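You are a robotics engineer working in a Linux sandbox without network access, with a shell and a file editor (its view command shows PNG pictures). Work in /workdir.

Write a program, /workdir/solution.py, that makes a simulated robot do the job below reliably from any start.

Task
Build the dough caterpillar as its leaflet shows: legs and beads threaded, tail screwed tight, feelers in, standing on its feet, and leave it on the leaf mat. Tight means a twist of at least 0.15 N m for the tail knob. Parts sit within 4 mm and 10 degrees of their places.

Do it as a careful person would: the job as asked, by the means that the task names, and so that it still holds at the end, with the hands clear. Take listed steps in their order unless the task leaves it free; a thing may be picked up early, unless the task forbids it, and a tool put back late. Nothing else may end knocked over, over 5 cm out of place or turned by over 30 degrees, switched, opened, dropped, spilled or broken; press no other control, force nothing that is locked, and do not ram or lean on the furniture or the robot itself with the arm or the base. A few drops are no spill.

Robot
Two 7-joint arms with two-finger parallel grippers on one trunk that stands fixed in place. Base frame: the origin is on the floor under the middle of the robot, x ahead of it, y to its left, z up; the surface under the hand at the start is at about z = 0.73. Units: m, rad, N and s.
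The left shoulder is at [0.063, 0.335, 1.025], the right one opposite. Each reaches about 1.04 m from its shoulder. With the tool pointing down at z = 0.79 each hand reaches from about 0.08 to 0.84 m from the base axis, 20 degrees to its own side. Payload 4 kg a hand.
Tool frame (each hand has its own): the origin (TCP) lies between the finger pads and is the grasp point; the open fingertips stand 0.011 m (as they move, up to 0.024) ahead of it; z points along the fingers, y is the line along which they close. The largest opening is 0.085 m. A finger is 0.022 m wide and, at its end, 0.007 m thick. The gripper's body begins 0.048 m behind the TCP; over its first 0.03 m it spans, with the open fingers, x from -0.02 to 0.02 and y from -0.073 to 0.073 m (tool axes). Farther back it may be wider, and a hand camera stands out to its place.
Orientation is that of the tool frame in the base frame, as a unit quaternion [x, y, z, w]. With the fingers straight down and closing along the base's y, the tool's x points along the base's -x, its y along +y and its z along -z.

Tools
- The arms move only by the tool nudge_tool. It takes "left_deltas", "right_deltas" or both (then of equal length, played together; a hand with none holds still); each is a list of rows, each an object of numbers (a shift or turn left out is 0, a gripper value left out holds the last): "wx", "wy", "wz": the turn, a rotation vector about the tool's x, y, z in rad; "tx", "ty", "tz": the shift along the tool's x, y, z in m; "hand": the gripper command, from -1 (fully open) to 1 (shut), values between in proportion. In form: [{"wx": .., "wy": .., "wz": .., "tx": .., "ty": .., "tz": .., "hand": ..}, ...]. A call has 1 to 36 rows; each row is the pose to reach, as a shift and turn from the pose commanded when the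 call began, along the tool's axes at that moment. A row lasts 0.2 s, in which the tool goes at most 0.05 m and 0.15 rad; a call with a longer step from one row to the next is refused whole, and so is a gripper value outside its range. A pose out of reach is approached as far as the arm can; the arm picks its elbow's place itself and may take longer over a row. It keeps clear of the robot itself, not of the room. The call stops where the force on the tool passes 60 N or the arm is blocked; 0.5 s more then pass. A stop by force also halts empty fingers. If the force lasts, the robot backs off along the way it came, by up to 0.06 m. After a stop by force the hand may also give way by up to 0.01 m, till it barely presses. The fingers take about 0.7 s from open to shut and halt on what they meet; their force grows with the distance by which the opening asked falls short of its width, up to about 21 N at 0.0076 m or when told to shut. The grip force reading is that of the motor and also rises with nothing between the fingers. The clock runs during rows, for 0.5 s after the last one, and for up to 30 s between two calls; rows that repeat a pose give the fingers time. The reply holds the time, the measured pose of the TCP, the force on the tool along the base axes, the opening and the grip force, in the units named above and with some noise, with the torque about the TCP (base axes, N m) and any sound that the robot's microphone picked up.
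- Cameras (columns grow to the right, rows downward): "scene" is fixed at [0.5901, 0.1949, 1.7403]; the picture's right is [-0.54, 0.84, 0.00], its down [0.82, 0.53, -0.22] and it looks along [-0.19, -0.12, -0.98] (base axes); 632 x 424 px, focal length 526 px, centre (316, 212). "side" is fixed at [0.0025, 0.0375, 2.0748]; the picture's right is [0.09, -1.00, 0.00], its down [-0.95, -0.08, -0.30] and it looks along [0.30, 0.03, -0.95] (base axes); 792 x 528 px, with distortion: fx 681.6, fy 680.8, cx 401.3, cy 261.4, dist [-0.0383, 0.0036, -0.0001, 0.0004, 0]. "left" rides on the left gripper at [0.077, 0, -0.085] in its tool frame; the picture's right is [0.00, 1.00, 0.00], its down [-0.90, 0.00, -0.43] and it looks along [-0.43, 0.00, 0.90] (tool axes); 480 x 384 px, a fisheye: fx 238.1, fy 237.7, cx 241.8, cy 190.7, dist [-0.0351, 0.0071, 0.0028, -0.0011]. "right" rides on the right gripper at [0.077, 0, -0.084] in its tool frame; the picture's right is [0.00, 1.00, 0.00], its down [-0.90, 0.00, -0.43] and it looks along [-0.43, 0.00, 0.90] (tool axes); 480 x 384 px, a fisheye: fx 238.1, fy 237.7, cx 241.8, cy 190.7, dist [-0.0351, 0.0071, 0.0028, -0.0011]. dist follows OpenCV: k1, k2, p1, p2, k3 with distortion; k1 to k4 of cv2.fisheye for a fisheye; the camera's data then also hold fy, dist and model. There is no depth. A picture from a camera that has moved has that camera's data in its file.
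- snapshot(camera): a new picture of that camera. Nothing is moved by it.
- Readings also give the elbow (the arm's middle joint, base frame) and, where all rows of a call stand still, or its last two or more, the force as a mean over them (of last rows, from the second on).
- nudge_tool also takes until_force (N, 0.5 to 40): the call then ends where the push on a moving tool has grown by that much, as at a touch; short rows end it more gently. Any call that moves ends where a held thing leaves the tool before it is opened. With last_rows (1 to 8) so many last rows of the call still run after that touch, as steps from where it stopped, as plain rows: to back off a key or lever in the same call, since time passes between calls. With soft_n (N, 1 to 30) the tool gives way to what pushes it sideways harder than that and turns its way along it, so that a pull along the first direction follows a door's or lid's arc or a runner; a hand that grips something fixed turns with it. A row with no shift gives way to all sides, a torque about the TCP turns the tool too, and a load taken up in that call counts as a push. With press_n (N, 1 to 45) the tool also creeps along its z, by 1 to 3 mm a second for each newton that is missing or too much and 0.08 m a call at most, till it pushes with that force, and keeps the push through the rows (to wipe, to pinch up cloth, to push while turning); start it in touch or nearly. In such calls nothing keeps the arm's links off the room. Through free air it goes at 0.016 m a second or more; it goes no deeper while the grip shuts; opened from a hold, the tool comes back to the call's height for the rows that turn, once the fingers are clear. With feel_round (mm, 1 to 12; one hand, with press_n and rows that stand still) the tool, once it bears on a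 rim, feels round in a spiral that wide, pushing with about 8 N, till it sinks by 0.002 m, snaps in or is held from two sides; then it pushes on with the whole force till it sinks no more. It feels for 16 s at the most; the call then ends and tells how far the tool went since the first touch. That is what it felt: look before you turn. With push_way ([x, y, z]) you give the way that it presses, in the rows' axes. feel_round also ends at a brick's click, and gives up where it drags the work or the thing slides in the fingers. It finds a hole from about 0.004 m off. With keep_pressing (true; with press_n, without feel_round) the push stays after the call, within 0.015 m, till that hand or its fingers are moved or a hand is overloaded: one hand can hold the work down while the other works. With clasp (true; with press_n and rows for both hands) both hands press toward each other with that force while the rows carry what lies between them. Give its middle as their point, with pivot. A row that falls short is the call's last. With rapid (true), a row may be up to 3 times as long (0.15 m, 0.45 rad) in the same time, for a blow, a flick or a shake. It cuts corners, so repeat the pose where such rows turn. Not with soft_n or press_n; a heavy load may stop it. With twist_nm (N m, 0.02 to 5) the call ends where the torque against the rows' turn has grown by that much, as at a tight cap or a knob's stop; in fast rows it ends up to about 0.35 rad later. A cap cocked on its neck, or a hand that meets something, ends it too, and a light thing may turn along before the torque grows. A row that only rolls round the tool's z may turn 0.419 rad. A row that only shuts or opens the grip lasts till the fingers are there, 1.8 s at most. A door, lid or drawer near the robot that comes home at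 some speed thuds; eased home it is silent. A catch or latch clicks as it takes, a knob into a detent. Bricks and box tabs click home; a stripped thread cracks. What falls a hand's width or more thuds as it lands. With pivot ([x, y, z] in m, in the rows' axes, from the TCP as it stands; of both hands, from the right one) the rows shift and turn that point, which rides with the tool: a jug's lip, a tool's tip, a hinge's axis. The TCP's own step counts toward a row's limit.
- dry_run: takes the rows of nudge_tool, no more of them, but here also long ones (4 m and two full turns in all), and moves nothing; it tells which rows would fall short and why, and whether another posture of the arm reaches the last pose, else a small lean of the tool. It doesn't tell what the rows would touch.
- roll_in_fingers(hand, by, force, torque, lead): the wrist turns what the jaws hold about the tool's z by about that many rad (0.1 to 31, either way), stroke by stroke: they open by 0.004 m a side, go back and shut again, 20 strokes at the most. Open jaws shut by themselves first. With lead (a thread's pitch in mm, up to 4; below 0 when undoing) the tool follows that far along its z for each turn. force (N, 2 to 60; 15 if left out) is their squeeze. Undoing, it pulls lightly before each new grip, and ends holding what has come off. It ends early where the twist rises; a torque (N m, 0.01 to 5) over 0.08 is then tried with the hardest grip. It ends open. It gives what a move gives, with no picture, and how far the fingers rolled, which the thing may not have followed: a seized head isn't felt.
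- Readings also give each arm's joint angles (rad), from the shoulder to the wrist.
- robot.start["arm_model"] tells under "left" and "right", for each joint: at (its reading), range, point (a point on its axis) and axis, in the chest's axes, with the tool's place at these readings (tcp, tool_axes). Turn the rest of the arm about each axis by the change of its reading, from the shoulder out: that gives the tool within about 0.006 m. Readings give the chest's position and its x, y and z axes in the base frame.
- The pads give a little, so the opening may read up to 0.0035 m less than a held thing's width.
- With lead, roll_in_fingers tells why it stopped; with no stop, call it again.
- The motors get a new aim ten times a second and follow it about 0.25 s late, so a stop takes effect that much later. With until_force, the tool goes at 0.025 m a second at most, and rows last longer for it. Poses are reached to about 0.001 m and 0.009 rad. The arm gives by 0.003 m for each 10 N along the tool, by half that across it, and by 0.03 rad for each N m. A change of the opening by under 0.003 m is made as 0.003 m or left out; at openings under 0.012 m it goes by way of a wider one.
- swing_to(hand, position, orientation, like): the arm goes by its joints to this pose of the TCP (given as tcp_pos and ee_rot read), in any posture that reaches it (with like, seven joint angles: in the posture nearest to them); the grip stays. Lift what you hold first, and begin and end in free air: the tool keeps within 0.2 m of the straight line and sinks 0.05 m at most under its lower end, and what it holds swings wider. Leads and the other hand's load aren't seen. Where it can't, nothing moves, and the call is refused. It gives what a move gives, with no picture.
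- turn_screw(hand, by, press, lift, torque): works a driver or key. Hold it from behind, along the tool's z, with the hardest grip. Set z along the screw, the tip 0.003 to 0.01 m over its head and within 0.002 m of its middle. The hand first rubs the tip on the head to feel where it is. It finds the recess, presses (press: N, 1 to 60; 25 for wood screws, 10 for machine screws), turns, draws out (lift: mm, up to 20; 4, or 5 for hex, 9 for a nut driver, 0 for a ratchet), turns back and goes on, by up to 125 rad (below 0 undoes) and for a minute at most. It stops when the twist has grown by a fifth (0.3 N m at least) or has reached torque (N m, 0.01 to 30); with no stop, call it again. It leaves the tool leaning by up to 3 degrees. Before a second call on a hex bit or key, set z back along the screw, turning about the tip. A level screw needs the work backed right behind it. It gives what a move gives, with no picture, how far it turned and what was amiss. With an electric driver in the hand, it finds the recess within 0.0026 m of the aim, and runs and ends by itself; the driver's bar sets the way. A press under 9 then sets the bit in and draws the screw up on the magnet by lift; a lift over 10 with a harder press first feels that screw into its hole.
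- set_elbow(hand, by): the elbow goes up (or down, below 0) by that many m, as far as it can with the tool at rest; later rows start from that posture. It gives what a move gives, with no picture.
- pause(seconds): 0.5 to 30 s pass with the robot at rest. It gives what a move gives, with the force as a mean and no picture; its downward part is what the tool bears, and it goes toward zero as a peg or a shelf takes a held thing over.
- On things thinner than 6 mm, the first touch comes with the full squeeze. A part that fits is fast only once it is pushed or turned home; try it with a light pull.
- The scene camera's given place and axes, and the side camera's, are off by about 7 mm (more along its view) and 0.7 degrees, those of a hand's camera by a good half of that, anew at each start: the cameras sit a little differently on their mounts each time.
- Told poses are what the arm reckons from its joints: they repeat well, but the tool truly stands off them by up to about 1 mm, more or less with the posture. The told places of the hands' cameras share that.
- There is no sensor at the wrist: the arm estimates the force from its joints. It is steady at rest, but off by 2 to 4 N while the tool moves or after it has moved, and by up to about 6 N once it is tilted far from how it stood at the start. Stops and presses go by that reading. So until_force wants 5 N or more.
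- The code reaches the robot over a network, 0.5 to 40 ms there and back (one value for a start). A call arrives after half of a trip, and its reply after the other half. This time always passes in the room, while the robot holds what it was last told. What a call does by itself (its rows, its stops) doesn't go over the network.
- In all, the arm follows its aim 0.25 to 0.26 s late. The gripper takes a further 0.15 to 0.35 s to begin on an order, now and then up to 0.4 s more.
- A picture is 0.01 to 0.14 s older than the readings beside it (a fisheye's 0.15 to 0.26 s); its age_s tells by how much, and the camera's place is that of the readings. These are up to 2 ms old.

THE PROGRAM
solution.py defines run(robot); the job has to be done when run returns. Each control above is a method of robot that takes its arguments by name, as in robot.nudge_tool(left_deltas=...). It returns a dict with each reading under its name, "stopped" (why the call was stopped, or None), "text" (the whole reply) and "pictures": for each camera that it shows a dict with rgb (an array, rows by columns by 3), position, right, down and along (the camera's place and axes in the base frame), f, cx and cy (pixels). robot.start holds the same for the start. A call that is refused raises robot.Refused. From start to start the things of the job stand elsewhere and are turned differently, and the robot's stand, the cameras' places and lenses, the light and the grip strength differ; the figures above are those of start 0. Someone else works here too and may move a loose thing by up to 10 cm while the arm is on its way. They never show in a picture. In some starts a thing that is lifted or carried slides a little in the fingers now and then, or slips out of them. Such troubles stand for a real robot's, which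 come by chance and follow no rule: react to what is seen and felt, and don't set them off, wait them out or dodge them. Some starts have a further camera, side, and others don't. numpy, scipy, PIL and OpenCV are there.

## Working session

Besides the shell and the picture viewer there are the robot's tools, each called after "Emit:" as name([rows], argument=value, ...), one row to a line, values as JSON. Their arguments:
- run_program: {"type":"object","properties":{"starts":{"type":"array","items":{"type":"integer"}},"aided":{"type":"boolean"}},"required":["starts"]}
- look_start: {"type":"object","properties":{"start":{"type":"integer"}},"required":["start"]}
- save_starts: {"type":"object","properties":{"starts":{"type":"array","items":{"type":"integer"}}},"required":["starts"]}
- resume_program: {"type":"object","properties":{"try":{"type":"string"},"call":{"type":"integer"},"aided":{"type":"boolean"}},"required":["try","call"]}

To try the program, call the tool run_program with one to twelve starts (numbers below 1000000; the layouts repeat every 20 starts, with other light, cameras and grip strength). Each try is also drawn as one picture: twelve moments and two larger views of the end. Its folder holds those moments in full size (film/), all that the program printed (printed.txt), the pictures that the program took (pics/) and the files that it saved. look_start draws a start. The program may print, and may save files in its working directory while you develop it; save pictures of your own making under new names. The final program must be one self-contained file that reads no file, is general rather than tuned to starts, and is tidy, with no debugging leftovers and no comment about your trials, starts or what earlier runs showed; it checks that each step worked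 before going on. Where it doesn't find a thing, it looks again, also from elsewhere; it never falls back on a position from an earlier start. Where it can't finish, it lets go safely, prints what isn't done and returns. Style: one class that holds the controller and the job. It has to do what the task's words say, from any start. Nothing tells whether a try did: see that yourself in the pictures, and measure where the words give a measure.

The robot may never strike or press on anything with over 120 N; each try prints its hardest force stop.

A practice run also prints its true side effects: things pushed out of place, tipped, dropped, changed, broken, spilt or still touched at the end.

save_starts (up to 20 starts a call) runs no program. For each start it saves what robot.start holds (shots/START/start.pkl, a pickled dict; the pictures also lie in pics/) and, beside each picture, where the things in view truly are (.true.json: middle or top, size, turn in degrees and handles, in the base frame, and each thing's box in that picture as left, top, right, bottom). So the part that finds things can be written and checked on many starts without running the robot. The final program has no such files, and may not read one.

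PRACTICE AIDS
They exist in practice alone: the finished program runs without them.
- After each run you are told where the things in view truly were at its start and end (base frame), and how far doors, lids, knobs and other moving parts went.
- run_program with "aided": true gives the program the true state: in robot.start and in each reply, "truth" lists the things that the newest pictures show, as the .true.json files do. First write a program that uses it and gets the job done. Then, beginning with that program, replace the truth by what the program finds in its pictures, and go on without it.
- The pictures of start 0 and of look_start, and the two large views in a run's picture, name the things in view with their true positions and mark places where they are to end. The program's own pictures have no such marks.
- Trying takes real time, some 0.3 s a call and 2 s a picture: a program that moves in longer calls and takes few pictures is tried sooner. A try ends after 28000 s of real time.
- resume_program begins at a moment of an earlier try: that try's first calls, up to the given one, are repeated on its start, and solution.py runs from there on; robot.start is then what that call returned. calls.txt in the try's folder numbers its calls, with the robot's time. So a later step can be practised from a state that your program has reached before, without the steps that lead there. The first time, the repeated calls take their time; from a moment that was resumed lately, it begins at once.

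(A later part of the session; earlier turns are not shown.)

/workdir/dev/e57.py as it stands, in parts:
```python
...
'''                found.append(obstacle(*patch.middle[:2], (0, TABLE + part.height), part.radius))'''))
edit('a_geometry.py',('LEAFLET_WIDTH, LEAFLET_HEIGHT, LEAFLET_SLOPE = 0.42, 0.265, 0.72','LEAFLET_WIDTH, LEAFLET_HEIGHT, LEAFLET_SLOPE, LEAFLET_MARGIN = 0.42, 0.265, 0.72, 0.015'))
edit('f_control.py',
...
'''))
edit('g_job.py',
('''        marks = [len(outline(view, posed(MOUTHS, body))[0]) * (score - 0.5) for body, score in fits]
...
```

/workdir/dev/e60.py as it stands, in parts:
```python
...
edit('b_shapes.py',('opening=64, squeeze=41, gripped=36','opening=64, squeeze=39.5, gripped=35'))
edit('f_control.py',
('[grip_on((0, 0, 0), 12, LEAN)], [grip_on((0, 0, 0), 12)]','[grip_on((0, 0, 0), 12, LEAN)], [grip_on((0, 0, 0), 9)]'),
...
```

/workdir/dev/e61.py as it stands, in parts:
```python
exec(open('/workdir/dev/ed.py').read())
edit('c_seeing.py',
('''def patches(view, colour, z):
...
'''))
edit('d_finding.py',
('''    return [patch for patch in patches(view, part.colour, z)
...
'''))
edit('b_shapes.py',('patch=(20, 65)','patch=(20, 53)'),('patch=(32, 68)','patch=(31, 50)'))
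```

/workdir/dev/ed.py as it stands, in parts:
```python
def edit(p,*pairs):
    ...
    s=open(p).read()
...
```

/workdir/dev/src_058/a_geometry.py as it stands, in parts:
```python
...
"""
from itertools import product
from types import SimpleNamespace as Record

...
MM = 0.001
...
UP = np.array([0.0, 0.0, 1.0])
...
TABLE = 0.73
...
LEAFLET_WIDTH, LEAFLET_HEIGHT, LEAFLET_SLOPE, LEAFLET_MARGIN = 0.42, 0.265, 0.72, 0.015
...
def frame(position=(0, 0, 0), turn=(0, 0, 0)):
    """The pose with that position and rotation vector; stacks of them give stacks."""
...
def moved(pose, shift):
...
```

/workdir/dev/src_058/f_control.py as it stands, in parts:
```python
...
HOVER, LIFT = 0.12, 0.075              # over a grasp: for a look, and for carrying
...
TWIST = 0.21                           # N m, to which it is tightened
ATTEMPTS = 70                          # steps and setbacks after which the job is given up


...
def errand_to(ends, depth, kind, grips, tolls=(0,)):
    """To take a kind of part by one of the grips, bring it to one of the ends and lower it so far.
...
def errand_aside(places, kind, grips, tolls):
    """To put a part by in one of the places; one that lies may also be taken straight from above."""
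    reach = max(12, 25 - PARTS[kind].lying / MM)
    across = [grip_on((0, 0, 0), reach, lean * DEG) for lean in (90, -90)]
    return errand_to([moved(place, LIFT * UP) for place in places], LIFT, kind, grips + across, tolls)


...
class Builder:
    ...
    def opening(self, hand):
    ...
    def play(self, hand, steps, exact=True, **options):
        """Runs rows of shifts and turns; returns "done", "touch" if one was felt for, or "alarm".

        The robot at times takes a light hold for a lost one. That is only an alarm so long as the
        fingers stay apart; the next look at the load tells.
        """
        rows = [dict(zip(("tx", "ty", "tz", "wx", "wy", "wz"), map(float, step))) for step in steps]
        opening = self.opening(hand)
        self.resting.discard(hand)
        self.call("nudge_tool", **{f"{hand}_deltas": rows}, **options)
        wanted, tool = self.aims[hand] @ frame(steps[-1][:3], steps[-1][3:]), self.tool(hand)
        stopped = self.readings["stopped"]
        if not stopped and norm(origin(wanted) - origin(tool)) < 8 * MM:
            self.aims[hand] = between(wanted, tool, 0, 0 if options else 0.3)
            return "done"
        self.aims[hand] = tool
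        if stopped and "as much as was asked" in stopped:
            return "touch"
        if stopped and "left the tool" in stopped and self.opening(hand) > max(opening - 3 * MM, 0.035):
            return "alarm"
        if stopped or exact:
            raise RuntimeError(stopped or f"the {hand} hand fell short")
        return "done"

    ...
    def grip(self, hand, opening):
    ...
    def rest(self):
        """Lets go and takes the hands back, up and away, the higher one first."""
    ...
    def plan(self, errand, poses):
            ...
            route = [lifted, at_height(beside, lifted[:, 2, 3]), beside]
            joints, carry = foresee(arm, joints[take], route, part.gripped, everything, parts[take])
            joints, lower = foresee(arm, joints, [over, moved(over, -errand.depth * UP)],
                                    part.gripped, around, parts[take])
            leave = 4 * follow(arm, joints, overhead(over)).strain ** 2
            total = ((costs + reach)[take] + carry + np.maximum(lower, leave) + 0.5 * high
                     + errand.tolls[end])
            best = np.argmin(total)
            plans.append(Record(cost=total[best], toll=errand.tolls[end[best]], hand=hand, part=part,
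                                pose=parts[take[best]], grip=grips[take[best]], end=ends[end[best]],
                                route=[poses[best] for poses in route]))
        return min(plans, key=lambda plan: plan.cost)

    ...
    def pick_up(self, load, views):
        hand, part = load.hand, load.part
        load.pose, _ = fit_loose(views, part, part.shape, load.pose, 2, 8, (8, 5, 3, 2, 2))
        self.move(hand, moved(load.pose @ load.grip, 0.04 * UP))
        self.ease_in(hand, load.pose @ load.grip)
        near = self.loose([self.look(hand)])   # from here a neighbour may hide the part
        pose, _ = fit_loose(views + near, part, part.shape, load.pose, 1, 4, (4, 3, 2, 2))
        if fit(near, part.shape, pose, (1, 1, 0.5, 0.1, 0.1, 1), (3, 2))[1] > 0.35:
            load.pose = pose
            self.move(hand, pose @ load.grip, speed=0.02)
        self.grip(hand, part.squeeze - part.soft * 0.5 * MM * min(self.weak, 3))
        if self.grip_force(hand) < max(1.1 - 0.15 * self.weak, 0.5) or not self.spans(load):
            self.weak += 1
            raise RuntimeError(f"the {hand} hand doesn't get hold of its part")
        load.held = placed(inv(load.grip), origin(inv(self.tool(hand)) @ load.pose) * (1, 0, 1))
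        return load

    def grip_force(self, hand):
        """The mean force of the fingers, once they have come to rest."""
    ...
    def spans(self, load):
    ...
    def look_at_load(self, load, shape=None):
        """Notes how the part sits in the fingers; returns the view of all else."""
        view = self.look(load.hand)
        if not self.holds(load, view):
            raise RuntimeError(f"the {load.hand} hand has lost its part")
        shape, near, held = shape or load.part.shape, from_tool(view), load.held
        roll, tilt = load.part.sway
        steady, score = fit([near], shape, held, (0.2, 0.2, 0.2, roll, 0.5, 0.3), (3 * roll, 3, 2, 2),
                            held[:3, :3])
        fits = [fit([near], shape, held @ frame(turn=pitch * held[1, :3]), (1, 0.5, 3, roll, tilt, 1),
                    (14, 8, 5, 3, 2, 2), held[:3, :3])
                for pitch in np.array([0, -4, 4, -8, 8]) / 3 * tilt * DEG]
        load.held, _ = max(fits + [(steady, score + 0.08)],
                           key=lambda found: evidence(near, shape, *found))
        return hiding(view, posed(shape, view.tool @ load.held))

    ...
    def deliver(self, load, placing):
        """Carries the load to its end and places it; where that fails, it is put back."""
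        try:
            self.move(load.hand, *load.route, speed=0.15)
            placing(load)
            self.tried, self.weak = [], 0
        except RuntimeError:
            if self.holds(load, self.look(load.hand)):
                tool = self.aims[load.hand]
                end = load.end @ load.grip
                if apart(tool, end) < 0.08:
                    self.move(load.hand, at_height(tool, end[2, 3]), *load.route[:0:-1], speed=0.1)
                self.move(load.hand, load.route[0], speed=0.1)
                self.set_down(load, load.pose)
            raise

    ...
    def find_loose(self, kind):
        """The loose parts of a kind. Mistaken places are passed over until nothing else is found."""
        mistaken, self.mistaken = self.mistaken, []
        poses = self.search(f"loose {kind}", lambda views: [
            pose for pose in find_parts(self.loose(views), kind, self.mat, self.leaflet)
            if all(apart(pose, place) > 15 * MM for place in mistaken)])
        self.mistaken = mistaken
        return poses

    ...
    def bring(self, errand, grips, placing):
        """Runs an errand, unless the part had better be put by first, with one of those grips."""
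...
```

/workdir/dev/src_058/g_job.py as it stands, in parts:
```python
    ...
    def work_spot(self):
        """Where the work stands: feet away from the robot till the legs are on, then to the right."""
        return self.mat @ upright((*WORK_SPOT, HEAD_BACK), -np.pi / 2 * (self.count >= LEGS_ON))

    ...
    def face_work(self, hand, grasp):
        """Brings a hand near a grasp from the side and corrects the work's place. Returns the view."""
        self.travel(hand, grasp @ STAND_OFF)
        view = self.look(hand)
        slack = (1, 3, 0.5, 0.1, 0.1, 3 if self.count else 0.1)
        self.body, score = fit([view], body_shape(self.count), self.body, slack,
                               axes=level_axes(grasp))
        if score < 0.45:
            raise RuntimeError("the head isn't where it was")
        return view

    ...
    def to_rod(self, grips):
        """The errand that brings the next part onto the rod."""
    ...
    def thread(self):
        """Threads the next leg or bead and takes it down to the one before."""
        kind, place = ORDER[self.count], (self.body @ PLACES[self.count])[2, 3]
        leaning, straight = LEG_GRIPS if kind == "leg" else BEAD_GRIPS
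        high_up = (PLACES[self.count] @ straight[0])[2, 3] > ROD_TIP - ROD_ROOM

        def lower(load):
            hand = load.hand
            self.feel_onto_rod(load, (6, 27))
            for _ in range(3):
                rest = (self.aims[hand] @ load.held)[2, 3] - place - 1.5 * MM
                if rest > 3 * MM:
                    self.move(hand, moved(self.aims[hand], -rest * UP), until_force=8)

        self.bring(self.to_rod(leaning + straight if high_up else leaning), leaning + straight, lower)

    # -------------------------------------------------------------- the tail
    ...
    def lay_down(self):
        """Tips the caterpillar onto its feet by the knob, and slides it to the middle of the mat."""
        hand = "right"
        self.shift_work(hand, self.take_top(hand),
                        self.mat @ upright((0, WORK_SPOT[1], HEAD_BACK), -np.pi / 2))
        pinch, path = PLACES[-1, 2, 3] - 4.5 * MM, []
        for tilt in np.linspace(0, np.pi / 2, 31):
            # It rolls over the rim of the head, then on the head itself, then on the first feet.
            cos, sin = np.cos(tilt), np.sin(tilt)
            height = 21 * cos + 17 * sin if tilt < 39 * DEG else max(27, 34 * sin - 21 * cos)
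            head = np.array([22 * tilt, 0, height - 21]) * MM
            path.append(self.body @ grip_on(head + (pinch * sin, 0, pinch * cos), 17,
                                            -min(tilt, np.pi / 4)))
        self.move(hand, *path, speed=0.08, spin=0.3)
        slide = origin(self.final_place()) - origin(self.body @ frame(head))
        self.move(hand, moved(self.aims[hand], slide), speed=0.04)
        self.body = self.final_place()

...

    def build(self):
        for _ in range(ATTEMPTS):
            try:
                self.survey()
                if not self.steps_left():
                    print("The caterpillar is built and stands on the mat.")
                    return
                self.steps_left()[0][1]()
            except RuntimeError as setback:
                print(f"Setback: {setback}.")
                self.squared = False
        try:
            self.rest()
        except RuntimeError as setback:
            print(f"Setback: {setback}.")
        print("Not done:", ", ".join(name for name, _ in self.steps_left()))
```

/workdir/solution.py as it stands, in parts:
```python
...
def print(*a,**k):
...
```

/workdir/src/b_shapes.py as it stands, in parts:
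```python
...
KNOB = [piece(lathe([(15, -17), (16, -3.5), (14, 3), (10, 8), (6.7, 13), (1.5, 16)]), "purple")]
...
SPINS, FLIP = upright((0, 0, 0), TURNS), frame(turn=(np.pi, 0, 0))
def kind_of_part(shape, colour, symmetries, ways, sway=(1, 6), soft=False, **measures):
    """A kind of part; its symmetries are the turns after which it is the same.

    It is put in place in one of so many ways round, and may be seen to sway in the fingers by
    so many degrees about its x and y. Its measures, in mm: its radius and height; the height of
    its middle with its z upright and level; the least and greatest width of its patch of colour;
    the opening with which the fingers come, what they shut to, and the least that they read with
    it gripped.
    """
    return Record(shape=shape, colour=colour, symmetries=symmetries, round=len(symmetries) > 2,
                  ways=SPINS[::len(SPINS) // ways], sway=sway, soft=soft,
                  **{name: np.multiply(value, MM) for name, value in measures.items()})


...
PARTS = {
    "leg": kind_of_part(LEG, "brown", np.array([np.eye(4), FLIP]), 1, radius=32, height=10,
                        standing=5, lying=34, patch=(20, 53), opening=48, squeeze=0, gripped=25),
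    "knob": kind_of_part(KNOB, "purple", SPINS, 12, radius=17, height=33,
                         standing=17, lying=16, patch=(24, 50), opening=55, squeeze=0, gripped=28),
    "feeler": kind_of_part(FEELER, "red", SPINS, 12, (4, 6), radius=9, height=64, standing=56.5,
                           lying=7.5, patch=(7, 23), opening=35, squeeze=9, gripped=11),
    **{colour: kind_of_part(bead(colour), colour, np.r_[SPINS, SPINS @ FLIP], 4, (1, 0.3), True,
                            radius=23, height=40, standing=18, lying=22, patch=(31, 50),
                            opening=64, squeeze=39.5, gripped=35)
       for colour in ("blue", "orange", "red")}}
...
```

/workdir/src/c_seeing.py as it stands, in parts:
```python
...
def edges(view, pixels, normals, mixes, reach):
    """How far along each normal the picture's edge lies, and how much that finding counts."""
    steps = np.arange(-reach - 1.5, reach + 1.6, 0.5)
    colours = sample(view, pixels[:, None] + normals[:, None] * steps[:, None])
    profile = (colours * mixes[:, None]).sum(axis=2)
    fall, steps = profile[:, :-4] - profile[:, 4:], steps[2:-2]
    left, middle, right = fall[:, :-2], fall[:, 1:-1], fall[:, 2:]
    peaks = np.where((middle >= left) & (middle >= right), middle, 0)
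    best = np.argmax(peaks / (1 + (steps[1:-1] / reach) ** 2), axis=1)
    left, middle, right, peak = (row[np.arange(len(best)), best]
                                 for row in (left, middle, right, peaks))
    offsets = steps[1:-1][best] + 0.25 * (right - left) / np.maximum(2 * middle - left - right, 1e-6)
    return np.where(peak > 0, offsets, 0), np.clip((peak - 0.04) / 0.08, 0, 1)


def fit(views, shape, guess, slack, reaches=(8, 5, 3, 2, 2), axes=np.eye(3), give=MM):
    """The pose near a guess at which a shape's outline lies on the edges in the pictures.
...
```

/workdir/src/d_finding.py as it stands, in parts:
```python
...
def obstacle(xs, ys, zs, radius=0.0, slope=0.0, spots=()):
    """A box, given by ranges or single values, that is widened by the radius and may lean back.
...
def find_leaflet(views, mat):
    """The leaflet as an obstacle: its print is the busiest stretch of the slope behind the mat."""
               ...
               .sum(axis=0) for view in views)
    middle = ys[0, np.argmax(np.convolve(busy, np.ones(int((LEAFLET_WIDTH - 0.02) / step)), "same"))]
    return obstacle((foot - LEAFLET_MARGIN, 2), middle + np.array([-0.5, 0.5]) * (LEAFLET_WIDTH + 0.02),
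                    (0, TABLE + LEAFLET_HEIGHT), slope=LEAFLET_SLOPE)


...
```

```bash
cd /workdir; cat > dev/e62.py <<'EOF'
exec(open('/workdir/dev/ed.py').read())
edit('a_geometry.py',
("from itertools import product\n","from collections import Counter\nfrom itertools import product\n"))
edit('b_shapes.py',
("""    the opening with which the fingers come, what they shut to, and the least that they read with
    it gripped.""","""    the opening with which the fingers come, those to which they shut in turn, and the least that
    they read with it gripped."""),
("""                        standing=5, lying=34, patch=(20, 53), opening=48, squeeze=0, gripped=25),""",
 """                        standing=5, lying=34, patch=(20, 53), opening=48, squeeze=[0], gripped=25),"""),
("""    "knob": kind_of_part(KNOB, "purple", SPINS, 12, radius=17, height=33,
                         standing=17, lying=16, patch=(24, 50), opening=55, squeeze=0, gripped=28),""",
 """    "knob": kind_of_part(KNOB, "purple", SPINS, 12, radius=17, height=33, standing=17,
                         lying=16, patch=(24, 50), opening=55, squeeze=[0], gripped=28),"""),
("opening=35, squeeze=9, gripped=11","opening=35, squeeze=[9], gripped=11"),
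("opening=64, squeeze=39.5, gripped=35","opening=64, squeeze=[42.9, 39.7], gripped=35"))
edit('c_seeing.py',
("""    offsets = steps[1:-1][best] + 0.25 * (right - left) / np.maximum(2 * middle - left - right, 1e-6)
""","""    bend = np.maximum(2 * middle - left - right, 1e-6)
    offsets = steps[1:-1][best] + 0.25 * (right - left) / bend
"""))
edit('d_finding.py',
("""    middle = ys[0, np.argmax(np.convolve(busy, np.ones(int((LEAFLET_WIDTH - 0.02) / step)), "same"))]
    return obstacle((foot - LEAFLET_MARGIN, 2), middle + np.array([-0.5, 0.5]) * (LEAFLET_WIDTH + 0.02),
                    (0, TABLE + LEAFLET_HEIGHT), slope=LEAFLET_SLOPE)
""","""    window = np.ones(int((LEAFLET_WIDTH - 0.02) / step))
    middle, half = ys[0, np.argmax(np.convolve(busy, window, "same"))], LEAFLET_WIDTH / 2 + 0.01
    return obstacle((foot - LEAFLET_MARGIN, 2), (middle - half, middle + half),
                    (0, TABLE + LEAFLET_HEIGHT), slope=LEAFLET_SLOPE)
"""))
edit('f_control.py',
("""ATTEMPTS = 70                          # steps and setbacks after which the job is given up
""","""ATTEMPTS, PATIENCE = 70, 8             # steps in all, and setbacks at one point, before giving up
SETBACKS = (RuntimeError, ValueError, cv2.error)   # a step has failed, or a picture made no sense
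"""),
('''    """To put a part by in one of the places; one that lies may also be taken straight from above."""''',
 '''    """To put a part by in one of the places; one that lies may also be taken from above."""'''),
("""    return errand_to([moved(place, LIFT * UP) for place in places], LIFT, kind, grips + across, tolls)
""","""    ends = [moved(place, LIFT * UP) for place in places]
    return errand_to(ends, LIFT, kind, grips + across, tolls)
"""),
("""        if stopped and "left the tool" in stopped and self.opening(hand) > max(opening - 3 * MM, 0.035):
""","""        still_apart = self.opening(hand) > max(opening - 3 * MM, 0.035)
        if stopped and "left the tool" in stopped and still_apart:
"""),
("""            plans.append(Record(cost=total[best], toll=errand.tolls[end[best]], hand=hand, part=part,
                                pose=parts[take[best]], grip=grips[take[best]], end=ends[end[best]],
                                route=[poses[best] for poses in route]))
""","""            take, end = take[best], end[best]
            plans.append(Record(cost=total[best], toll=errand.tolls[end], hand=hand, part=part,
                                pose=parts[take], grip=grips[take], end=ends[end],
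                                route=[poses[best] for poses in route]))
"""),
("""        self.grip(hand, part.squeeze - part.soft * 0.5 * MM * min(self.weak, 3))
        if self.grip_force(hand) < max(1.1 - 0.15 * self.weak, 0.5) or not self.spans(load):
""","""        for opening in part.squeeze - part.soft * 0.5 * MM * min(self.weak, 3):
            self.grip(hand, opening)
            force = self.grip_force(hand)
        if force < max(1.1 - 0.15 * self.weak, 0.5) or not self.spans(load):
"""),
("""        steady, score = fit([near], shape, held, (0.2, 0.2, 0.2, roll, 0.5, 0.3), (3 * roll, 3, 2, 2),
                            held[:3, :3])
        fits = [fit([near], shape, held @ frame(turn=pitch * held[1, :3]), (1, 0.5, 3, roll, tilt, 1),
                    (14, 8, 5, 3, 2, 2), held[:3, :3])
""","""        steady, score = fit([near], shape, held, (0.2, 0.2, 0.2, roll, 0.5, 0.3),
                            (3 * roll, 3, 2, 2), held[:3, :3])
        fits = [fit([near], shape, held @ frame(turn=pitch * held[1, :3]),
                    (1, 0.5, 3, roll, tilt, 1), (14, 8, 5, 3, 2, 2), held[:3, :3])
"""),
("""        except RuntimeError:
            if self.holds""","""        except SETBACKS:
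            if self.holds"""),
('''"""The loose parts of a kind. Mistaken places are passed over until nothing else is found."""''',
 '''"""The loose parts of a kind. Mistaken places are passed over while others are found."""'''))
edit('g_job.py',
('''"""Where the work stands: feet away from the robot till the legs are on, then to the right."""''',
 '''"""Where the work stands: feet ahead till the legs are on, then to the robot's right."""'''),
('''"""Brings a hand near a grasp from the side and corrects the work's place. Returns the view."""''',
 '''"""Brings a hand near a side grasp and corrects the work's place. Returns the view."""'''),
("""        self.bring(self.to_rod(leaning + straight if high_up else leaning), leaning + straight, lower)
""","""        grips = leaning + straight
        self.bring(self.to_rod(grips if high_up else leaning), grips, lower)
"""),
('''"""Tips the caterpillar onto its feet by the knob, and slides it to the middle of the mat."""''',
 '''"""Tips the caterpillar onto its feet by the knob and slides it to the mat's middle."""'''),
("""    def build(self):
        for _ in range(ATTEMPTS):
""","""    def build(self):
        \"\"\"Does step after step; the survey between them shows whether each has worked.\"\"\"
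        setbacks = Counter()
        for _ in range(ATTEMPTS):
"""),
("""            except RuntimeError as setback:
                print(f"Setback: {setback}.")
                self.squared = False
        try:
            self.rest()
        except RuntimeError as setback:
""","""            except SETBACKS as setback:
                print(f"Setback: {setback}.")
                self.squared = False
                setbacks[self.count, self.tight, len(self.feelers)] += 1
                if max(setbacks.values()) == PATIENCE:
                    break
        try:
            self.rest()
        except SETBACKS as setback:
"""))
EOF
python3 dev/e62.py && awk 'length>100{print FILENAME":"FNR": "length}' src/*.py; python3 dev/mk.py; python3 -m pyflakes solution.py 2>&1 | head; python3 -c "
import solution as s; print(s.PARTS['blue'].squeeze, s.PARTS['leg'].squeeze - False*0.5)"; grep -n "squeeze" solution.py; nproc
```

```text
python3.13: No module named pyflakes
[0.0429 0.0397] [0.]
234:                        standing=5, lying=34, patch=(20, 53), opening=48, squeeze=[0], gripped=25),
236:                         lying=16, patch=(24, 50), opening=55, squeeze=[0], gripped=28),
238:                           lying=7.5, patch=(7, 23), opening=35, squeeze=[9], gripped=11),
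241:                            opening=64, squeeze=[42.9, 39.7], gripped=35)
1124:        for opening in part.squeeze - part.soft * 0.5 * MM * min(self.weak, 3):
2
```

Emit:
run_program(starts=[68,69,70,71,72,73])

```text
start 68: the program ran to its end; ended at 1396 s after 808 calls; force stops 0; side effects: grub orange2 broken; picture: runs/060_start68/film.png
truly, at the start (base frame, m): leaf mat top [0.535, 0.04, 0.732], turned -90.0 degrees; caterpillar head middle [0.531, 0.04, 0.864], turned -3.0 degrees; leg piece middle [0.355, 0.08, 0.735], turned 3.0 degrees; dough bead middle [0.361, -0.015, 0.748], turned 123.0 degrees; dough bead middle [0.432, 0.281, 0.748], turned 87.0 degrees; leg piece middle [0.432, -0.276, 0.735], turned 13.0 degrees; dough bead middle [0.335, -0.104, 0.748], turned 110.0 degrees; dough bead middle [0.368, 0.198, 0.748], turned 116.0 degrees; leg piece middle [0.403, 0.369, 0.735], turned 139.0 degrees; dough bead middle [0.516, -0.269, 0.748], turned 89.0 degrees; feeler middle [0.559, 0.349, 0.765], turned 88.0 degrees; feeler middle [0.557, 0.301, 0.765], turned 88.0 degrees; tail knob middle [0.641, -0.242, 0.747], turned -87.0 degrees; feeler block middle [0.558, 0.325, 0.741], turned -92.0 degrees; door lever middle [0.089, 0.522, 1.021], turned to -0.0 degrees (shut 0.0, open 40.0)
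truly, at the end (base frame, m): leaf mat top [0.535, 0.04, 0.732], turned -90.0 degrees; caterpillar head middle [0.541, 0.047, 0.766], turned 177.0 degrees; leg piece middle [0.543, 0.133, 0.756], turned 111.0 degrees; dough bead middle [0.542, 0.11, 0.765], turned -1.0 degrees; dough bead middle [0.541, 0.074, 0.765], turned -1.0 degrees; leg piece middle [0.541, 0.051, 0.756], turned 81.0 degrees; dough bead middle [0.54, 0.028, 0.764], turned -1.0 degrees; dough bead middle [0.539, -0.008, 0.764], turned -2.0 degrees; leg piece middle [0.539, -0.031, 0.756], turned 88.0 degrees; dough bead middle [0.538, -0.054, 0.765], turned 179.0 degrees; feeler middle [0.562, 0.16, 0.801], turned 59.0 degrees; feeler middle [0.538, 0.161, 0.804], turned 88.0 degrees; tail knob middle [0.537, -0.089, 0.765], turned -3.0 degrees; feeler block middle [0.557, 0.325, 0.741], turned -92.0 degrees; heart middle [0.467, -0.383, 0.739], turned -80.0 degrees; door lever middle [0.089, 0.522, 1.021], turned to -0.0 degrees (shut 0.0, open 40.0)
truly, parts that move: door lever turns from 0 (shut) to 40 (open) degrees: -0 at the start, -0 to -0 on the way, -0 at the end
Setback: the right hand doesn't get hold of its part.
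Setback: the orange is no longer where it was.
Setback: the right hand doesn't get hold of its part.
Setback: no loose orange is to be seen.
The caterpillar is built and stands on the mat.

start 69: the program ran to its end; ended at 1468 s after 851 calls; force stops 0; side effects: none; picture: runs/060_start69/film.png
truly, at the start (base frame, m): leaf mat top [0.535, 0.04, 0.732], turned -90.0 degrees; caterpillar head middle [0.55, 0.033, 0.864], turned -23.0 degrees; leg piece middle [0.367, 0.09, 0.735], turned -20.0 degrees; dough bead middle [0.354, 0.009, 0.748], turned 74.0 degrees; dough bead middle [0.486, 0.283, 0.748], turned 91.0 degrees; leg piece middle [0.378, -0.227, 0.735], turned 4.0 degrees; dough bead middle [0.382, -0.09, 0.748], turned 82.0 degrees; dough bead middle [0.35, 0.176, 0.748], turned 93.0 degrees; leg piece middle [0.333, 0.287, 0.735], turned 166.0 degrees; dough bead middle [0.498, -0.267, 0.748], turned 116.0 degrees; feeler middle [0.575, 0.332, 0.765], turned 65.0 degrees; feeler middle [0.554, 0.289, 0.765], turned 65.0 degrees; tail knob middle [0.639, -0.238, 0.747], turned -69.0 degrees; feeler block middle [0.564, 0.311, 0.741], turned -115.0 degrees; door lever middle [0.088, 0.522, 1.021], turned to -0.0 degrees (shut 0.0, open 40.0); dough caterpillar leaflet middle [0.762, 0.067, 0.863], turned -90.0 degrees
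truly, at the end (base frame, m): leaf mat top [0.535, 0.04, 0.732], turned -90.0 degrees; caterpillar head middle [0.536, 0.049, 0.766], turned 173.0 degrees; leg piece middle [0.537, 0.135, 0.756], turned 90.0 degrees; dough bead middle [0.537, 0.112, 0.765], turned -1.0 degrees; dough bead middle [0.536, 0.077, 0.765], turned 0.0 degrees; leg piece middle [0.536, 0.054, 0.756], turned 39.0 degrees; dough bead middle [0.536, 0.031, 0.765], turned 180.0 degrees; dough bead middle [0.536, -0.005, 0.764], turned 0.0 degrees; leg piece middle [0.535, -0.028, 0.756], turned 39.0 degrees; dough bead middle [0.535, -0.051, 0.764], turned 180.0 degrees; feeler middle [0.548, 0.162, 0.803], turned 30.0 degrees; feeler middle [0.525, 0.163, 0.803], turned 59.0 degrees; tail knob middle [0.535, -0.086, 0.765], turned 0.0 degrees; feeler block middle [0.564, 0.311, 0.741], turned -115.0 degrees; heart middle [0.467, -0.383, 0.739], turned -80.0 degrees; door lever middle [0.088, 0.522, 1.021], turned to -0.0 degrees (shut 0.0, open 40.0)
truly, parts that move: door lever turns from 0 (shut) to 40 (open) degrees: -0 at the start, -0 to -0 on the way, -0 at the end
Setback: the right hand doesn't get hold of its part.
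Setback: the right hand doesn't get hold of its part.
Setback: the right hand doesn't get hold of its part.
Setback: stopped in row 22 (left hand): the held thing left the tool; the commanded pose is now the measured one.
Setback: the right hand doesn't get hold of its part.
The caterpillar is built and stands on the mat.

start 70: the program ran to its end; ended at 1187 s after 691 calls; force stops 0; side effects: none; picture: runs/060_start70/film.png
truly, at the start (base frame, m): leaf mat top [0.535, 0.04, 0.732], turned -90.0 degrees; caterpillar head middle [0.552, 0.071, 0.864], turned -5.0 degrees; leg piece middle [0.331, 0.081, 0.735], turned -32.0 degrees; dough bead middle [0.366, -0.007, 0.748], turned 102.0 degrees; dough bead middle [0.443, 0.335, 0.748], turned 92.0 degrees; leg piece middle [0.359, -0.243, 0.735], turned -10.0 degrees; dough bead middle [0.324, -0.095, 0.748], turned 115.0 degrees; dough bead middle [0.368, 0.172, 0.748], turned 117.0 degrees; leg piece middle [0.35, 0.307, 0.735], turned -175.0 degrees; dough bead middle [0.511, -0.273, 0.748], turned 103.0 degrees; feeler middle [0.536, 0.383, 0.765], turned 78.0 degrees; feeler middle [0.526, 0.336, 0.765], turned 78.0 degrees; tail knob middle [0.573, -0.211, 0.747], turned -93.0 degrees; door lever middle [0.088, 0.522, 1.021], turned to -0.0 degrees (shut 0.0, open 40.0); feeler block middle [0.531, 0.36, 0.741], turned -102.0 degrees; dough caterpillar leaflet middle [0.767, 0.07, 0.863], turned -89.0 degrees
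truly, at the end (base frame, m): leaf mat top [0.535, 0.04, 0.732], turned -90.0 degrees; caterpillar head middle [0.533, 0.048, 0.765], turned -179.0 degrees; leg piece middle [0.533, 0.134, 0.756], turned 73.0 degrees; dough bead middle [0.533, 0.111, 0.764], turned 0.0 degrees; dough bead middle [0.532, -0.053, 0.764], turned 180.0 degrees; leg piece middle [0.533, 0.052, 0.756], turned -101.0 degrees; dough bead middle [0.533, 0.029, 0.764], turned 0.0 degrees; dough bead middle [0.533, -0.007, 0.764], turned 0.0 degrees; leg piece middle [0.532, -0.03, 0.756], turned -96.0 degrees; dough bead middle [0.533, 0.075, 0.764], turned 180.0 degrees; feeler middle [0.546, 0.16, 0.803], turned 30.0 degrees; feeler middle [0.523, 0.162, 0.803], turned 89.0 degrees; tail knob middle [0.532, -0.088, 0.765], turned 180.0 degrees; feeler block middle [0.531, 0.36, 0.741], turned -102.0 degrees; heart middle [0.467, -0.383, 0.739], turned -80.0 degrees; door lever middle [0.088, 0.522, 1.021], turned to -0.0 degrees (shut 0.0, open 40.0)
truly, parts that move: door lever turns from 0 (shut) to 40 (open) degrees: -0 at the start, -0 to -0 on the way, -0 at the end; gift box left inner wall turns from 90 (shut) to 0 (open) degrees: 0 at the start, 0 to 0 on the way, 0 at the end
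The caterpillar is built and stands on the mat.

start 71: the program ran to its end; ended at 993 s after 529 calls; force stops 0; side effects: none; picture: runs/060_start71/film.png
truly, at the start (base frame, m): leaf mat top [0.535, 0.04, 0.732], turned -90.0 degrees; caterpillar head middle [0.489, 0.009, 0.864], turned -15.0 degrees; leg piece middle [0.346, 0.099, 0.735], turned -34.0 degrees; dough bead middle [0.365, -0.009, 0.748], turned 80.0 degrees; dough bead middle [0.466, 0.312, 0.748], turned 71.0 degrees; leg piece middle [0.371, -0.189, 0.735], turned 37.0 degrees; dough bead middle [0.372, -0.089, 0.748], turned 100.0 degrees; dough bead middle [0.334, 0.204, 0.748], turned 69.0 degrees; leg piece middle [0.336, 0.33, 0.735], turned 172.0 degrees; dough bead middle [0.483, -0.26, 0.748], turned 59.0 degrees; feeler middle [0.572, 0.332, 0.765], turned 119.0 degrees; feeler middle [0.595, 0.29, 0.765], turned 119.0 degrees; tail knob middle [0.579, -0.233, 0.747], turned -91.0 degrees; door lever middle [0.089, 0.522, 1.021], turned to -0.0 degrees (shut 0.0, open 40.0); feeler block middle [0.584, 0.311, 0.741], turned -61.0 degrees; dough caterpillar leaflet middle [0.767, -0.067, 0.863], turned -88.0 degrees
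truly, at the end (base frame, m): leaf mat top [0.535, 0.04, 0.732], turned -90.0 degrees; caterpillar head middle [0.492, 0.102, 0.864], turned -83.0 degrees; leg piece middle [0.493, 0.091, 0.779], turned -83.0 degrees; dough bead middle [0.491, 0.102, 0.802], turned 57.0 degrees; dough bead middle [0.518, 0.45, 0.748], turned -93.0 degrees; leg piece middle [0.493, 0.091, 0.861], turned -82.0 degrees; dough bead middle [0.492, 0.101, 0.884], turned -10.0 degrees; dough bead middle [0.491, 0.101, 0.92], turned 20.0 degrees; leg piece middle [0.492, 0.091, 0.943], turned -90.0 degrees; dough bead middle [0.492, 0.101, 0.838], turned 96.0 degrees; feeler middle [0.572, 0.332, 0.765], turned 119.0 degrees; feeler middle [0.595, 0.29, 0.765], turned 119.0 degrees; tail knob middle [0.579, -0.233, 0.747], turned -91.0 degrees; feeler block middle [0.584, 0.311, 0.741], turned -61.0 degrees; heart middle [0.467, -0.383, 0.739], turned -80.0 degrees; dough caterpillar leaflet middle [0.767, -0.067, 0.863], turned -88.0 degrees
truly, parts that move: door lever turns from 0 (shut) to 40 (open) degrees: -0 at the start, -0 to -0 on the way, -0 at the end
Setback: the left hand has lost its part.
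Setback: there is no safe way to take the orange.
Setback: there is no safe way to take the orange.
Setback: there is no safe way to take the orange.
Setback: there is no safe way to take the orange.
Setback: there is no safe way to take the orange.
Setback: there is no safe way to take the orange.
Setback: there is no safe way to take the orange.
Not done: setting up the head, threading the legs and beads, putting on the tail knob, screwing the tail tight, standing it on its feet, putting in the feelers

start 72: the program ran to its end; ended at 1105 s after 635 calls; force stops 0; side effects: none; picture: runs/060_start72/film.png
truly, at the start (base frame, m): leaf mat top [0.535, 0.04, 0.732], turned -90.0 degrees; caterpillar head middle [0.575, 0.073, 0.864], turned 33.0 degrees; leg piece middle [0.379, 0.092, 0.735], turned -20.0 degrees; dough bead middle [0.363, 0.007, 0.748], turned 71.0 degrees; dough bead middle [0.456, 0.344, 0.748], turned 81.0 degrees; leg piece middle [0.348, -0.237, 0.735], turned 21.0 degrees; dough bead middle [0.38, -0.083, 0.748], turned 99.0 degrees; dough bead middle [0.345, 0.176, 0.748], turned 105.0 degrees; leg piece middle [0.356, 0.271, 0.735], turned 173.0 degrees; dough bead middle [0.467, -0.246, 0.748], turned 72.0 degrees; feeler middle [0.563, 0.334, 0.765], turned 96.0 degrees; feeler middle [0.569, 0.286, 0.765], turned 96.0 degrees; tail knob middle [0.529, -0.239, 0.747], turned -82.0 degrees; door lever middle [0.088, 0.522, 1.021], turned to -0.0 degrees (shut 0.0, open 40.0); dough caterpillar leaflet middle [0.761, 0.029, 0.863], turned -88.0 degrees; feeler block middle [0.566, 0.31, 0.741], turned -84.0 degrees
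truly, at the end (base frame, m): leaf mat top [0.535, 0.04, 0.732], turned -90.0 degrees; caterpillar head middle [0.536, 0.048, 0.766], turned 180.0 degrees; leg piece middle [0.536, 0.052, 0.756], turned -84.0 degrees; dough bead middle [0.535, -0.007, 0.764], turned 0.0 degrees; dough bead middle [0.535, 0.075, 0.764], turned 0.0 degrees; leg piece middle [0.535, -0.03, 0.756], turned -94.0 degrees; dough bead middle [0.535, 0.029, 0.764], turned 0.0 degrees; dough bead middle [0.536, 0.111, 0.765], turned 0.0 degrees; leg piece middle [0.536, 0.134, 0.756], turned -85.0 degrees; dough bead middle [0.535, -0.053, 0.764], turned 180.0 degrees; feeler middle [0.551, 0.161, 0.802], turned 59.0 degrees; feeler middle [0.528, 0.162, 0.804], turned 90.0 degrees; tail knob middle [0.535, -0.087, 0.766], turned 0.0 degrees; feeler block middle [0.566, 0.31, 0.741], turned -84.0 degrees; heart middle [0.467, -0.383, 0.739], turned -80.0 degrees; door lever middle [0.088, 0.522, 1.021], turned to -0.0 degrees (shut 0.0, open 40.0)
truly, parts that move: door lever turns from 0 (shut) to 40 (open) degrees: -0 at the start, -0 to -0 on the way, -0 at the end; gift box left inner wall turns from 90 (shut) to 0 (open) degrees: 0 at the start, 0 to 0 on the way, 0 at the end
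The caterpillar is built and stands on the mat.

start 73: the program ran to its end; ended at 1250 s after 700 calls; force stops 0; side effects: none; picture: runs/060_start73/film.png
truly, at the start (base frame, m): leaf mat top [0.535, 0.04, 0.732], turned -90.0 degrees; caterpillar head middle [0.551, -0.007, 0.864], turned 20.0 degrees; leg piece middle [0.338, 0.082, 0.735], turned 0.0 degrees; dough bead middle [0.389, 0.005, 0.748], turned 92.0 degrees; dough bead middle [0.51, 0.335, 0.748], turned 85.0 degrees; leg piece middle [0.397, -0.198, 0.735], turned 4.0 degrees; dough bead middle [0.382, -0.064, 0.748], turned 66.0 degrees; dough bead middle [0.379, 0.206, 0.748], turned 67.0 degrees; leg piece middle [0.416, 0.332, 0.735], turned -172.0 degrees; dough bead middle [0.498, -0.215, 0.748], turned 89.0 degrees; feeler middle [0.618, 0.33, 0.765], turned 78.0 degrees; feeler middle [0.608, 0.284, 0.765], turned 78.0 degrees; tail knob middle [0.595, -0.205, 0.747], turned -59.0 degrees; feeler block middle [0.613, 0.307, 0.741], turned -102.0 degrees; dough caterpillar leaflet middle [0.754, 0.022, 0.863], turned -88.0 degrees; door lever middle [0.089, 0.522, 1.021], turned to -0.0 degrees (shut 0.0, open 40.0)
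truly, at the end (base frame, m): leaf mat top [0.535, 0.04, 0.732], turned -90.0 degrees; caterpillar head middle [0.537, 0.049, 0.766], turned 178.0 degrees; leg piece middle [0.539, 0.135, 0.756], turned 80.0 degrees; dough bead middle [0.538, 0.112, 0.765], turned -1.0 degrees; dough bead middle [0.535, -0.052, 0.765], turned -4.0 degrees; leg piece middle [0.537, 0.053, 0.756], turned 87.0 degrees; dough bead middle [0.536, 0.03, 0.765], turned -1.0 degrees; dough bead middle [0.536, -0.006, 0.765], turned 179.0 degrees; leg piece middle [0.535, -0.029, 0.756], turned 99.0 degrees; dough bead middle [0.537, 0.076, 0.765], turned -1.0 degrees; feeler middle [0.555, 0.162, 0.802], turned 58.0 degrees; feeler middle [0.532, 0.163, 0.804], turned 88.0 degrees; tail knob middle [0.534, -0.087, 0.766], turned 179.0 degrees; feeler block middle [0.613, 0.307, 0.741], turned -102.0 degrees; heart middle [0.467, -0.383, 0.739], turned -80.0 degrees; door lever middle [0.089, 0.522, 1.021], turned to -0.0 degrees (shut 0.0, open 40.0)
truly, parts that move: door lever turns from 0 (shut) to 40 (open) degrees: -0 at the start, -0 to -0 on the way, -0 at the end
Setback: the right hand doesn't get hold of its part.
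The caterpillar is built and stands on the mat.
```

```bash
cd /workdir; ls runs/060_start68 | head -20; ls runs/060_start68/pics | wc -l; head -c 1500 runs/060_start68/calls.txt; echo; ls dev | tr '\n' ' '; cat dev/lib.py
```

```text
calls.txt
film
film.png
pics
printed.txt
solution.py
312
1 1.3 s nudge_tool
2 2.2 s nudge_tool
3 5.4 s nudge_tool
4 6.1 s nudge_tool
5 6.8 s nudge_tool
6 7.9 s nudge_tool
7 12.6 s nudge_tool
8 15.9 s nudge_tool
9 16.6 s nudge_tool
10 17.6 s pause
11 17.6 s snapshot
12 19.0 s pause
13 19.0 s snapshot
14 20.6 s pause
15 20.6 s snapshot
16 21.7 s pause
17 21.7 s snapshot
18 27.6 s nudge_tool
19 32.1 s nudge_tool
20 33.1 s pause
21 33.1 s snapshot
22 33.9 s nudge_tool
23 36.9 s nudge_tool
24 42.6 s nudge_tool
25 45.7 s nudge_tool
26 46.4 s nudge_tool
27 49.7 s swing_to
28 54.3 s nudge_tool
29 55.3 s pause
30 55.3 s snapshot
31 56.8 s nudge_tool
32 59.0 s nudge_tool
33 61.0 s nudge_tool
34 61.7 s nudge_tool
35 64.0 s nudge_tool
36 64.9 s nudge_tool
37 66.0 s nudge_tool
38 69.5 s nudge_tool
39 72.8 s nudge_tool
40 73.9 s nudge_tool
41 74.9 s pause
42 74.9 s snapshot
43 76.0 s pause
44 76.0 s snapshot
45 81.4 s nudge_tool
46 86.4 s nudge_tool
47 87.4 s pause
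48 87.4 s snapshot
49 88.2 s nudge_tool
50 91.2 s nudge_tool
51 97.1 s nudge_tool
52 100.2 s nudge_tool
53 100.9 s nudge_tool
54 104.3 s swing_to
55 105.4 s pause
56 105.4 s snapshot
57 106.4 s pause
58 106.4 s snapshot
59 116.1 s nudge_tool
60 120.6 s nudge_tool
61 121.9 s nudge_tool
62 122.9 s pause
63 122.9 s snapshot
64 124.5 s nudge_tool
65 126.6 s nudge_tool
66 127.6 s pause
67 127.6 s snapshot
68 128.5 s nudge_tool
69 129.8 s nudge_tool
70 130.8 s pause
71 131.8 s pause
72 132.8 s pause
73 133.8 s pause
74 136.5 s nudge_tool
75 138.4 s nudge_tool
76 139.4 s pause
77 139.4 s sna
ba.py base.py base2.py base3.py beads.py cam.py d1.py d2.py e40.py e52.py e53.py e54.py e55.py e56.py e57.py e58.py e59.py e60.py e61.py e62.py ed.py ex1.py ex10.py ex11.py ex12.py ex13.py ex14.py ex15.py ex2.py ex3.py ex4.py ex5.py ex6.py ex7.py ex8.py ex9.py gripfit.py k2.py kin.py lg.sh lib.py mk.py mont.py ortho.py q1.py q2.py snaps.py src_027 src_039 src_051 src_053 src_056 src_058 st0.py t20.py t21.py t22.py t40.py t41.py t42.py t43.py t44.py t45.py t46.py t47.py t52.py t53.py t54.py t55.py t56.py t57.py t58.py t59.py t6.py t60.py t61.py t62.py t63.py t64.py t65.py t66.py t67.py t68.py t69.py t7.py t70.py t71.py t72.py t8.py t9.py t_k2.py x1.py x30.py x31.py x32.py x38.py x39.py x43.py x54.py x55.py x57.py x59.py import sys,glob,pickle,json,os,time
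sys.path.insert(0,'/workdir/dev')
src=''.join(open(f).read() for f in sorted(glob.glob('/workdir/src/[a-y]_*.py')))
open(f'/workdir/job{os.getpid()}.tmp','w').write(src); os.replace(f'/workdir/job{os.getpid()}.tmp','/workdir/job.py')
sys.path.insert(0,'/workdir')
from job import *
import job
from snaps import sheet,snap
np.set_printoptions(precision=4,suppress=True,linewidth=200)
def tool_of(rd,h): return frame(rd[h+'_tcp_pos'],Rotation.from_quat(rd[h+'_ee_rot']).as_rotvec())
def start_view(s,h,mount=None):
    st=pickle.load(open(f'/workdir/shots/{s}/start.pkl','rb'))
    v=make_view(st['pictures'][h],tool_of(st,h),st[h+'_gripper_width'],mount); v.raw=st['pictures'][h]['rgb']
    return v,json.load(open(f'/workdir/shots/{s}/pics/000_{h}.true.json'))['things']
def snap_view(run,n,mounts=None):
    f=glob.glob(f'/workdir/runs/{run:03d}_*/snap_{n:03d}_*')[0]; h='left' if '_left_' in f else 'right'
    p,rd,tr=pickle.load(open(f,'rb'))
    v=make_view(p,tool_of(rd,h),rd[h+'_gripper_width'],mounts[h] if mounts else None); v.raw=p['rgb']; v.hand=h; v.tag=os.path.basename(f)[5:-4]
    return v,tr
def colour_at(v,C):
    px=project(v,np.array([C+[.016*np.cos(a),.016*np.sin(a),.012] for a in range(6)]))
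    c=sample(v,px[None]); return max(('blue','orange','red'),key=lambda k:coloured(c,k).sum())
def true_pose(t):
    C=np.array(t.get('centre',t.get('top'))); a=t['yaw']*DEG; n=t['name']
    if n=='leaf mat': return upright(C,a+np.pi/2)
    if n=='leg piece': return upright(C-0.01*toward(a),a)
    if n=='caterpillar head': return upright([*C[:2],0.753],a)
    if n=='feeler': return upright(C+0.0215*UP,a)
    return upright(C,a)
def true_shape(v,t):
    n=t['name']
    if n=='dough bead': return PARTS[colour_at(v,np.array(t['centre']))].shape
    return {'leg piece':LEG,'caterpillar head':body_shape(0),'feeler':FEELER,'tail knob':KNOB}.get(n)
def draw(v,shape,zoom=4,hidden=None,crop=True,size=None,reach=2,gamma=0.8):
    pts,px,nm,mx=outline(v,shape+v.blanks)
    im=(255*(v.raw/255.)**gamma).astype('u1')
    if not len(px): return im
    off,w=edges(v,px,nm,mx,reach)
    lo=np.maximum(px.min(0)-12,0).astype(int) if crop else np.array([0,0]); hi=(px.max(0)+12).astype(int) if crop else np.array([480,384])
    im=im[lo[1]:hi[1],lo[0]:hi[0]]
    if size: zoom=size/max(im.shape[:2])
    im=cv2.resize(im,None,fx=zoom,fy=zoom,interpolation=cv2.INTER_CUBIC)
    for p,o,k in zip(px,off,w):
        q=((p-lo+0.5)*zoom-0.5); cv2.circle(im,tuple(np.round(q*8).astype(int)),9,(0,255,0) if k>.5 and abs(o)<1 else (255,0,255),-1,cv2.LINE_AA,3)
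    return im
def show(ims,cols=4,names=None,out='/workdir/v/a.png'): cv2.imwrite(out,sheet(ims,cols,names)[...,::-1])
def six(F): return np.r_[origin(F)/MM,turn_of(F)/DEG].round(2)
def run_view(folder,n,mounts):
    f=glob.glob(f'/workdir/runs/{folder}/snap_{n:03d}_*')[0]; h='left' if '_left_' in f else 'right'
    p,rd,tr=pickle.load(open(f,'rb'))
    v=make_view(p,tool_of(rd,h),rd[h+'_gripper_width'],mounts[h]); v.raw=p['rgb']; v.hand=h; v.tag=os.path.basename(f)[5:-4]; v.rd=rd
    return v,tr
MOUNTS=pickle.load(open('/workdir/v/mounts2.pkl','rb'))
NAMES={'leg':'leg piece','knob':'tail knob','feeler':'feeler','blue':'dough bead','orange':'dough bead','red':'dough bead'}
def yaw_of(p): return np.arctan2(p[1,0],p[0,0])
def shot(folder,n):
    f=(glob.glob(f'/workdir/runs/{folder}/snap_{n:03d}_*') or glob.glob(f'/workdir/runs/{folder}*/snap_{n:03d}_*'))[0]; h='left' if '_left_' in f else 'right'
    p,rd,tr,st=pickle.load(open(f,'rb')); p['rgb']=cv2.imdecode(p['rgb'],1)
    v=make_view(p,tool_of(rd,h),rd[h+'_gripper_width'],st['mounts'].get(h)); v.raw=p['rgb']; v.hand=h; v.tag=os.path.basename(f)[5:-4]; v.rd=rd; v.truth=tr; v.st=Record(**st)
    return v
def builder_of(v):
    b=Builder.__new__(Builder); vars(b).update(vars(v.st)); b.readings=v.rd; b.views=[]; b.leaflet.spots=(); return b
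def raws(folder,ns,cols=4):
    vs=[shot(folder,n) for n in ns]; show([v.raw for v in vs],cols,[v.tag[:40] for v in vs])
```

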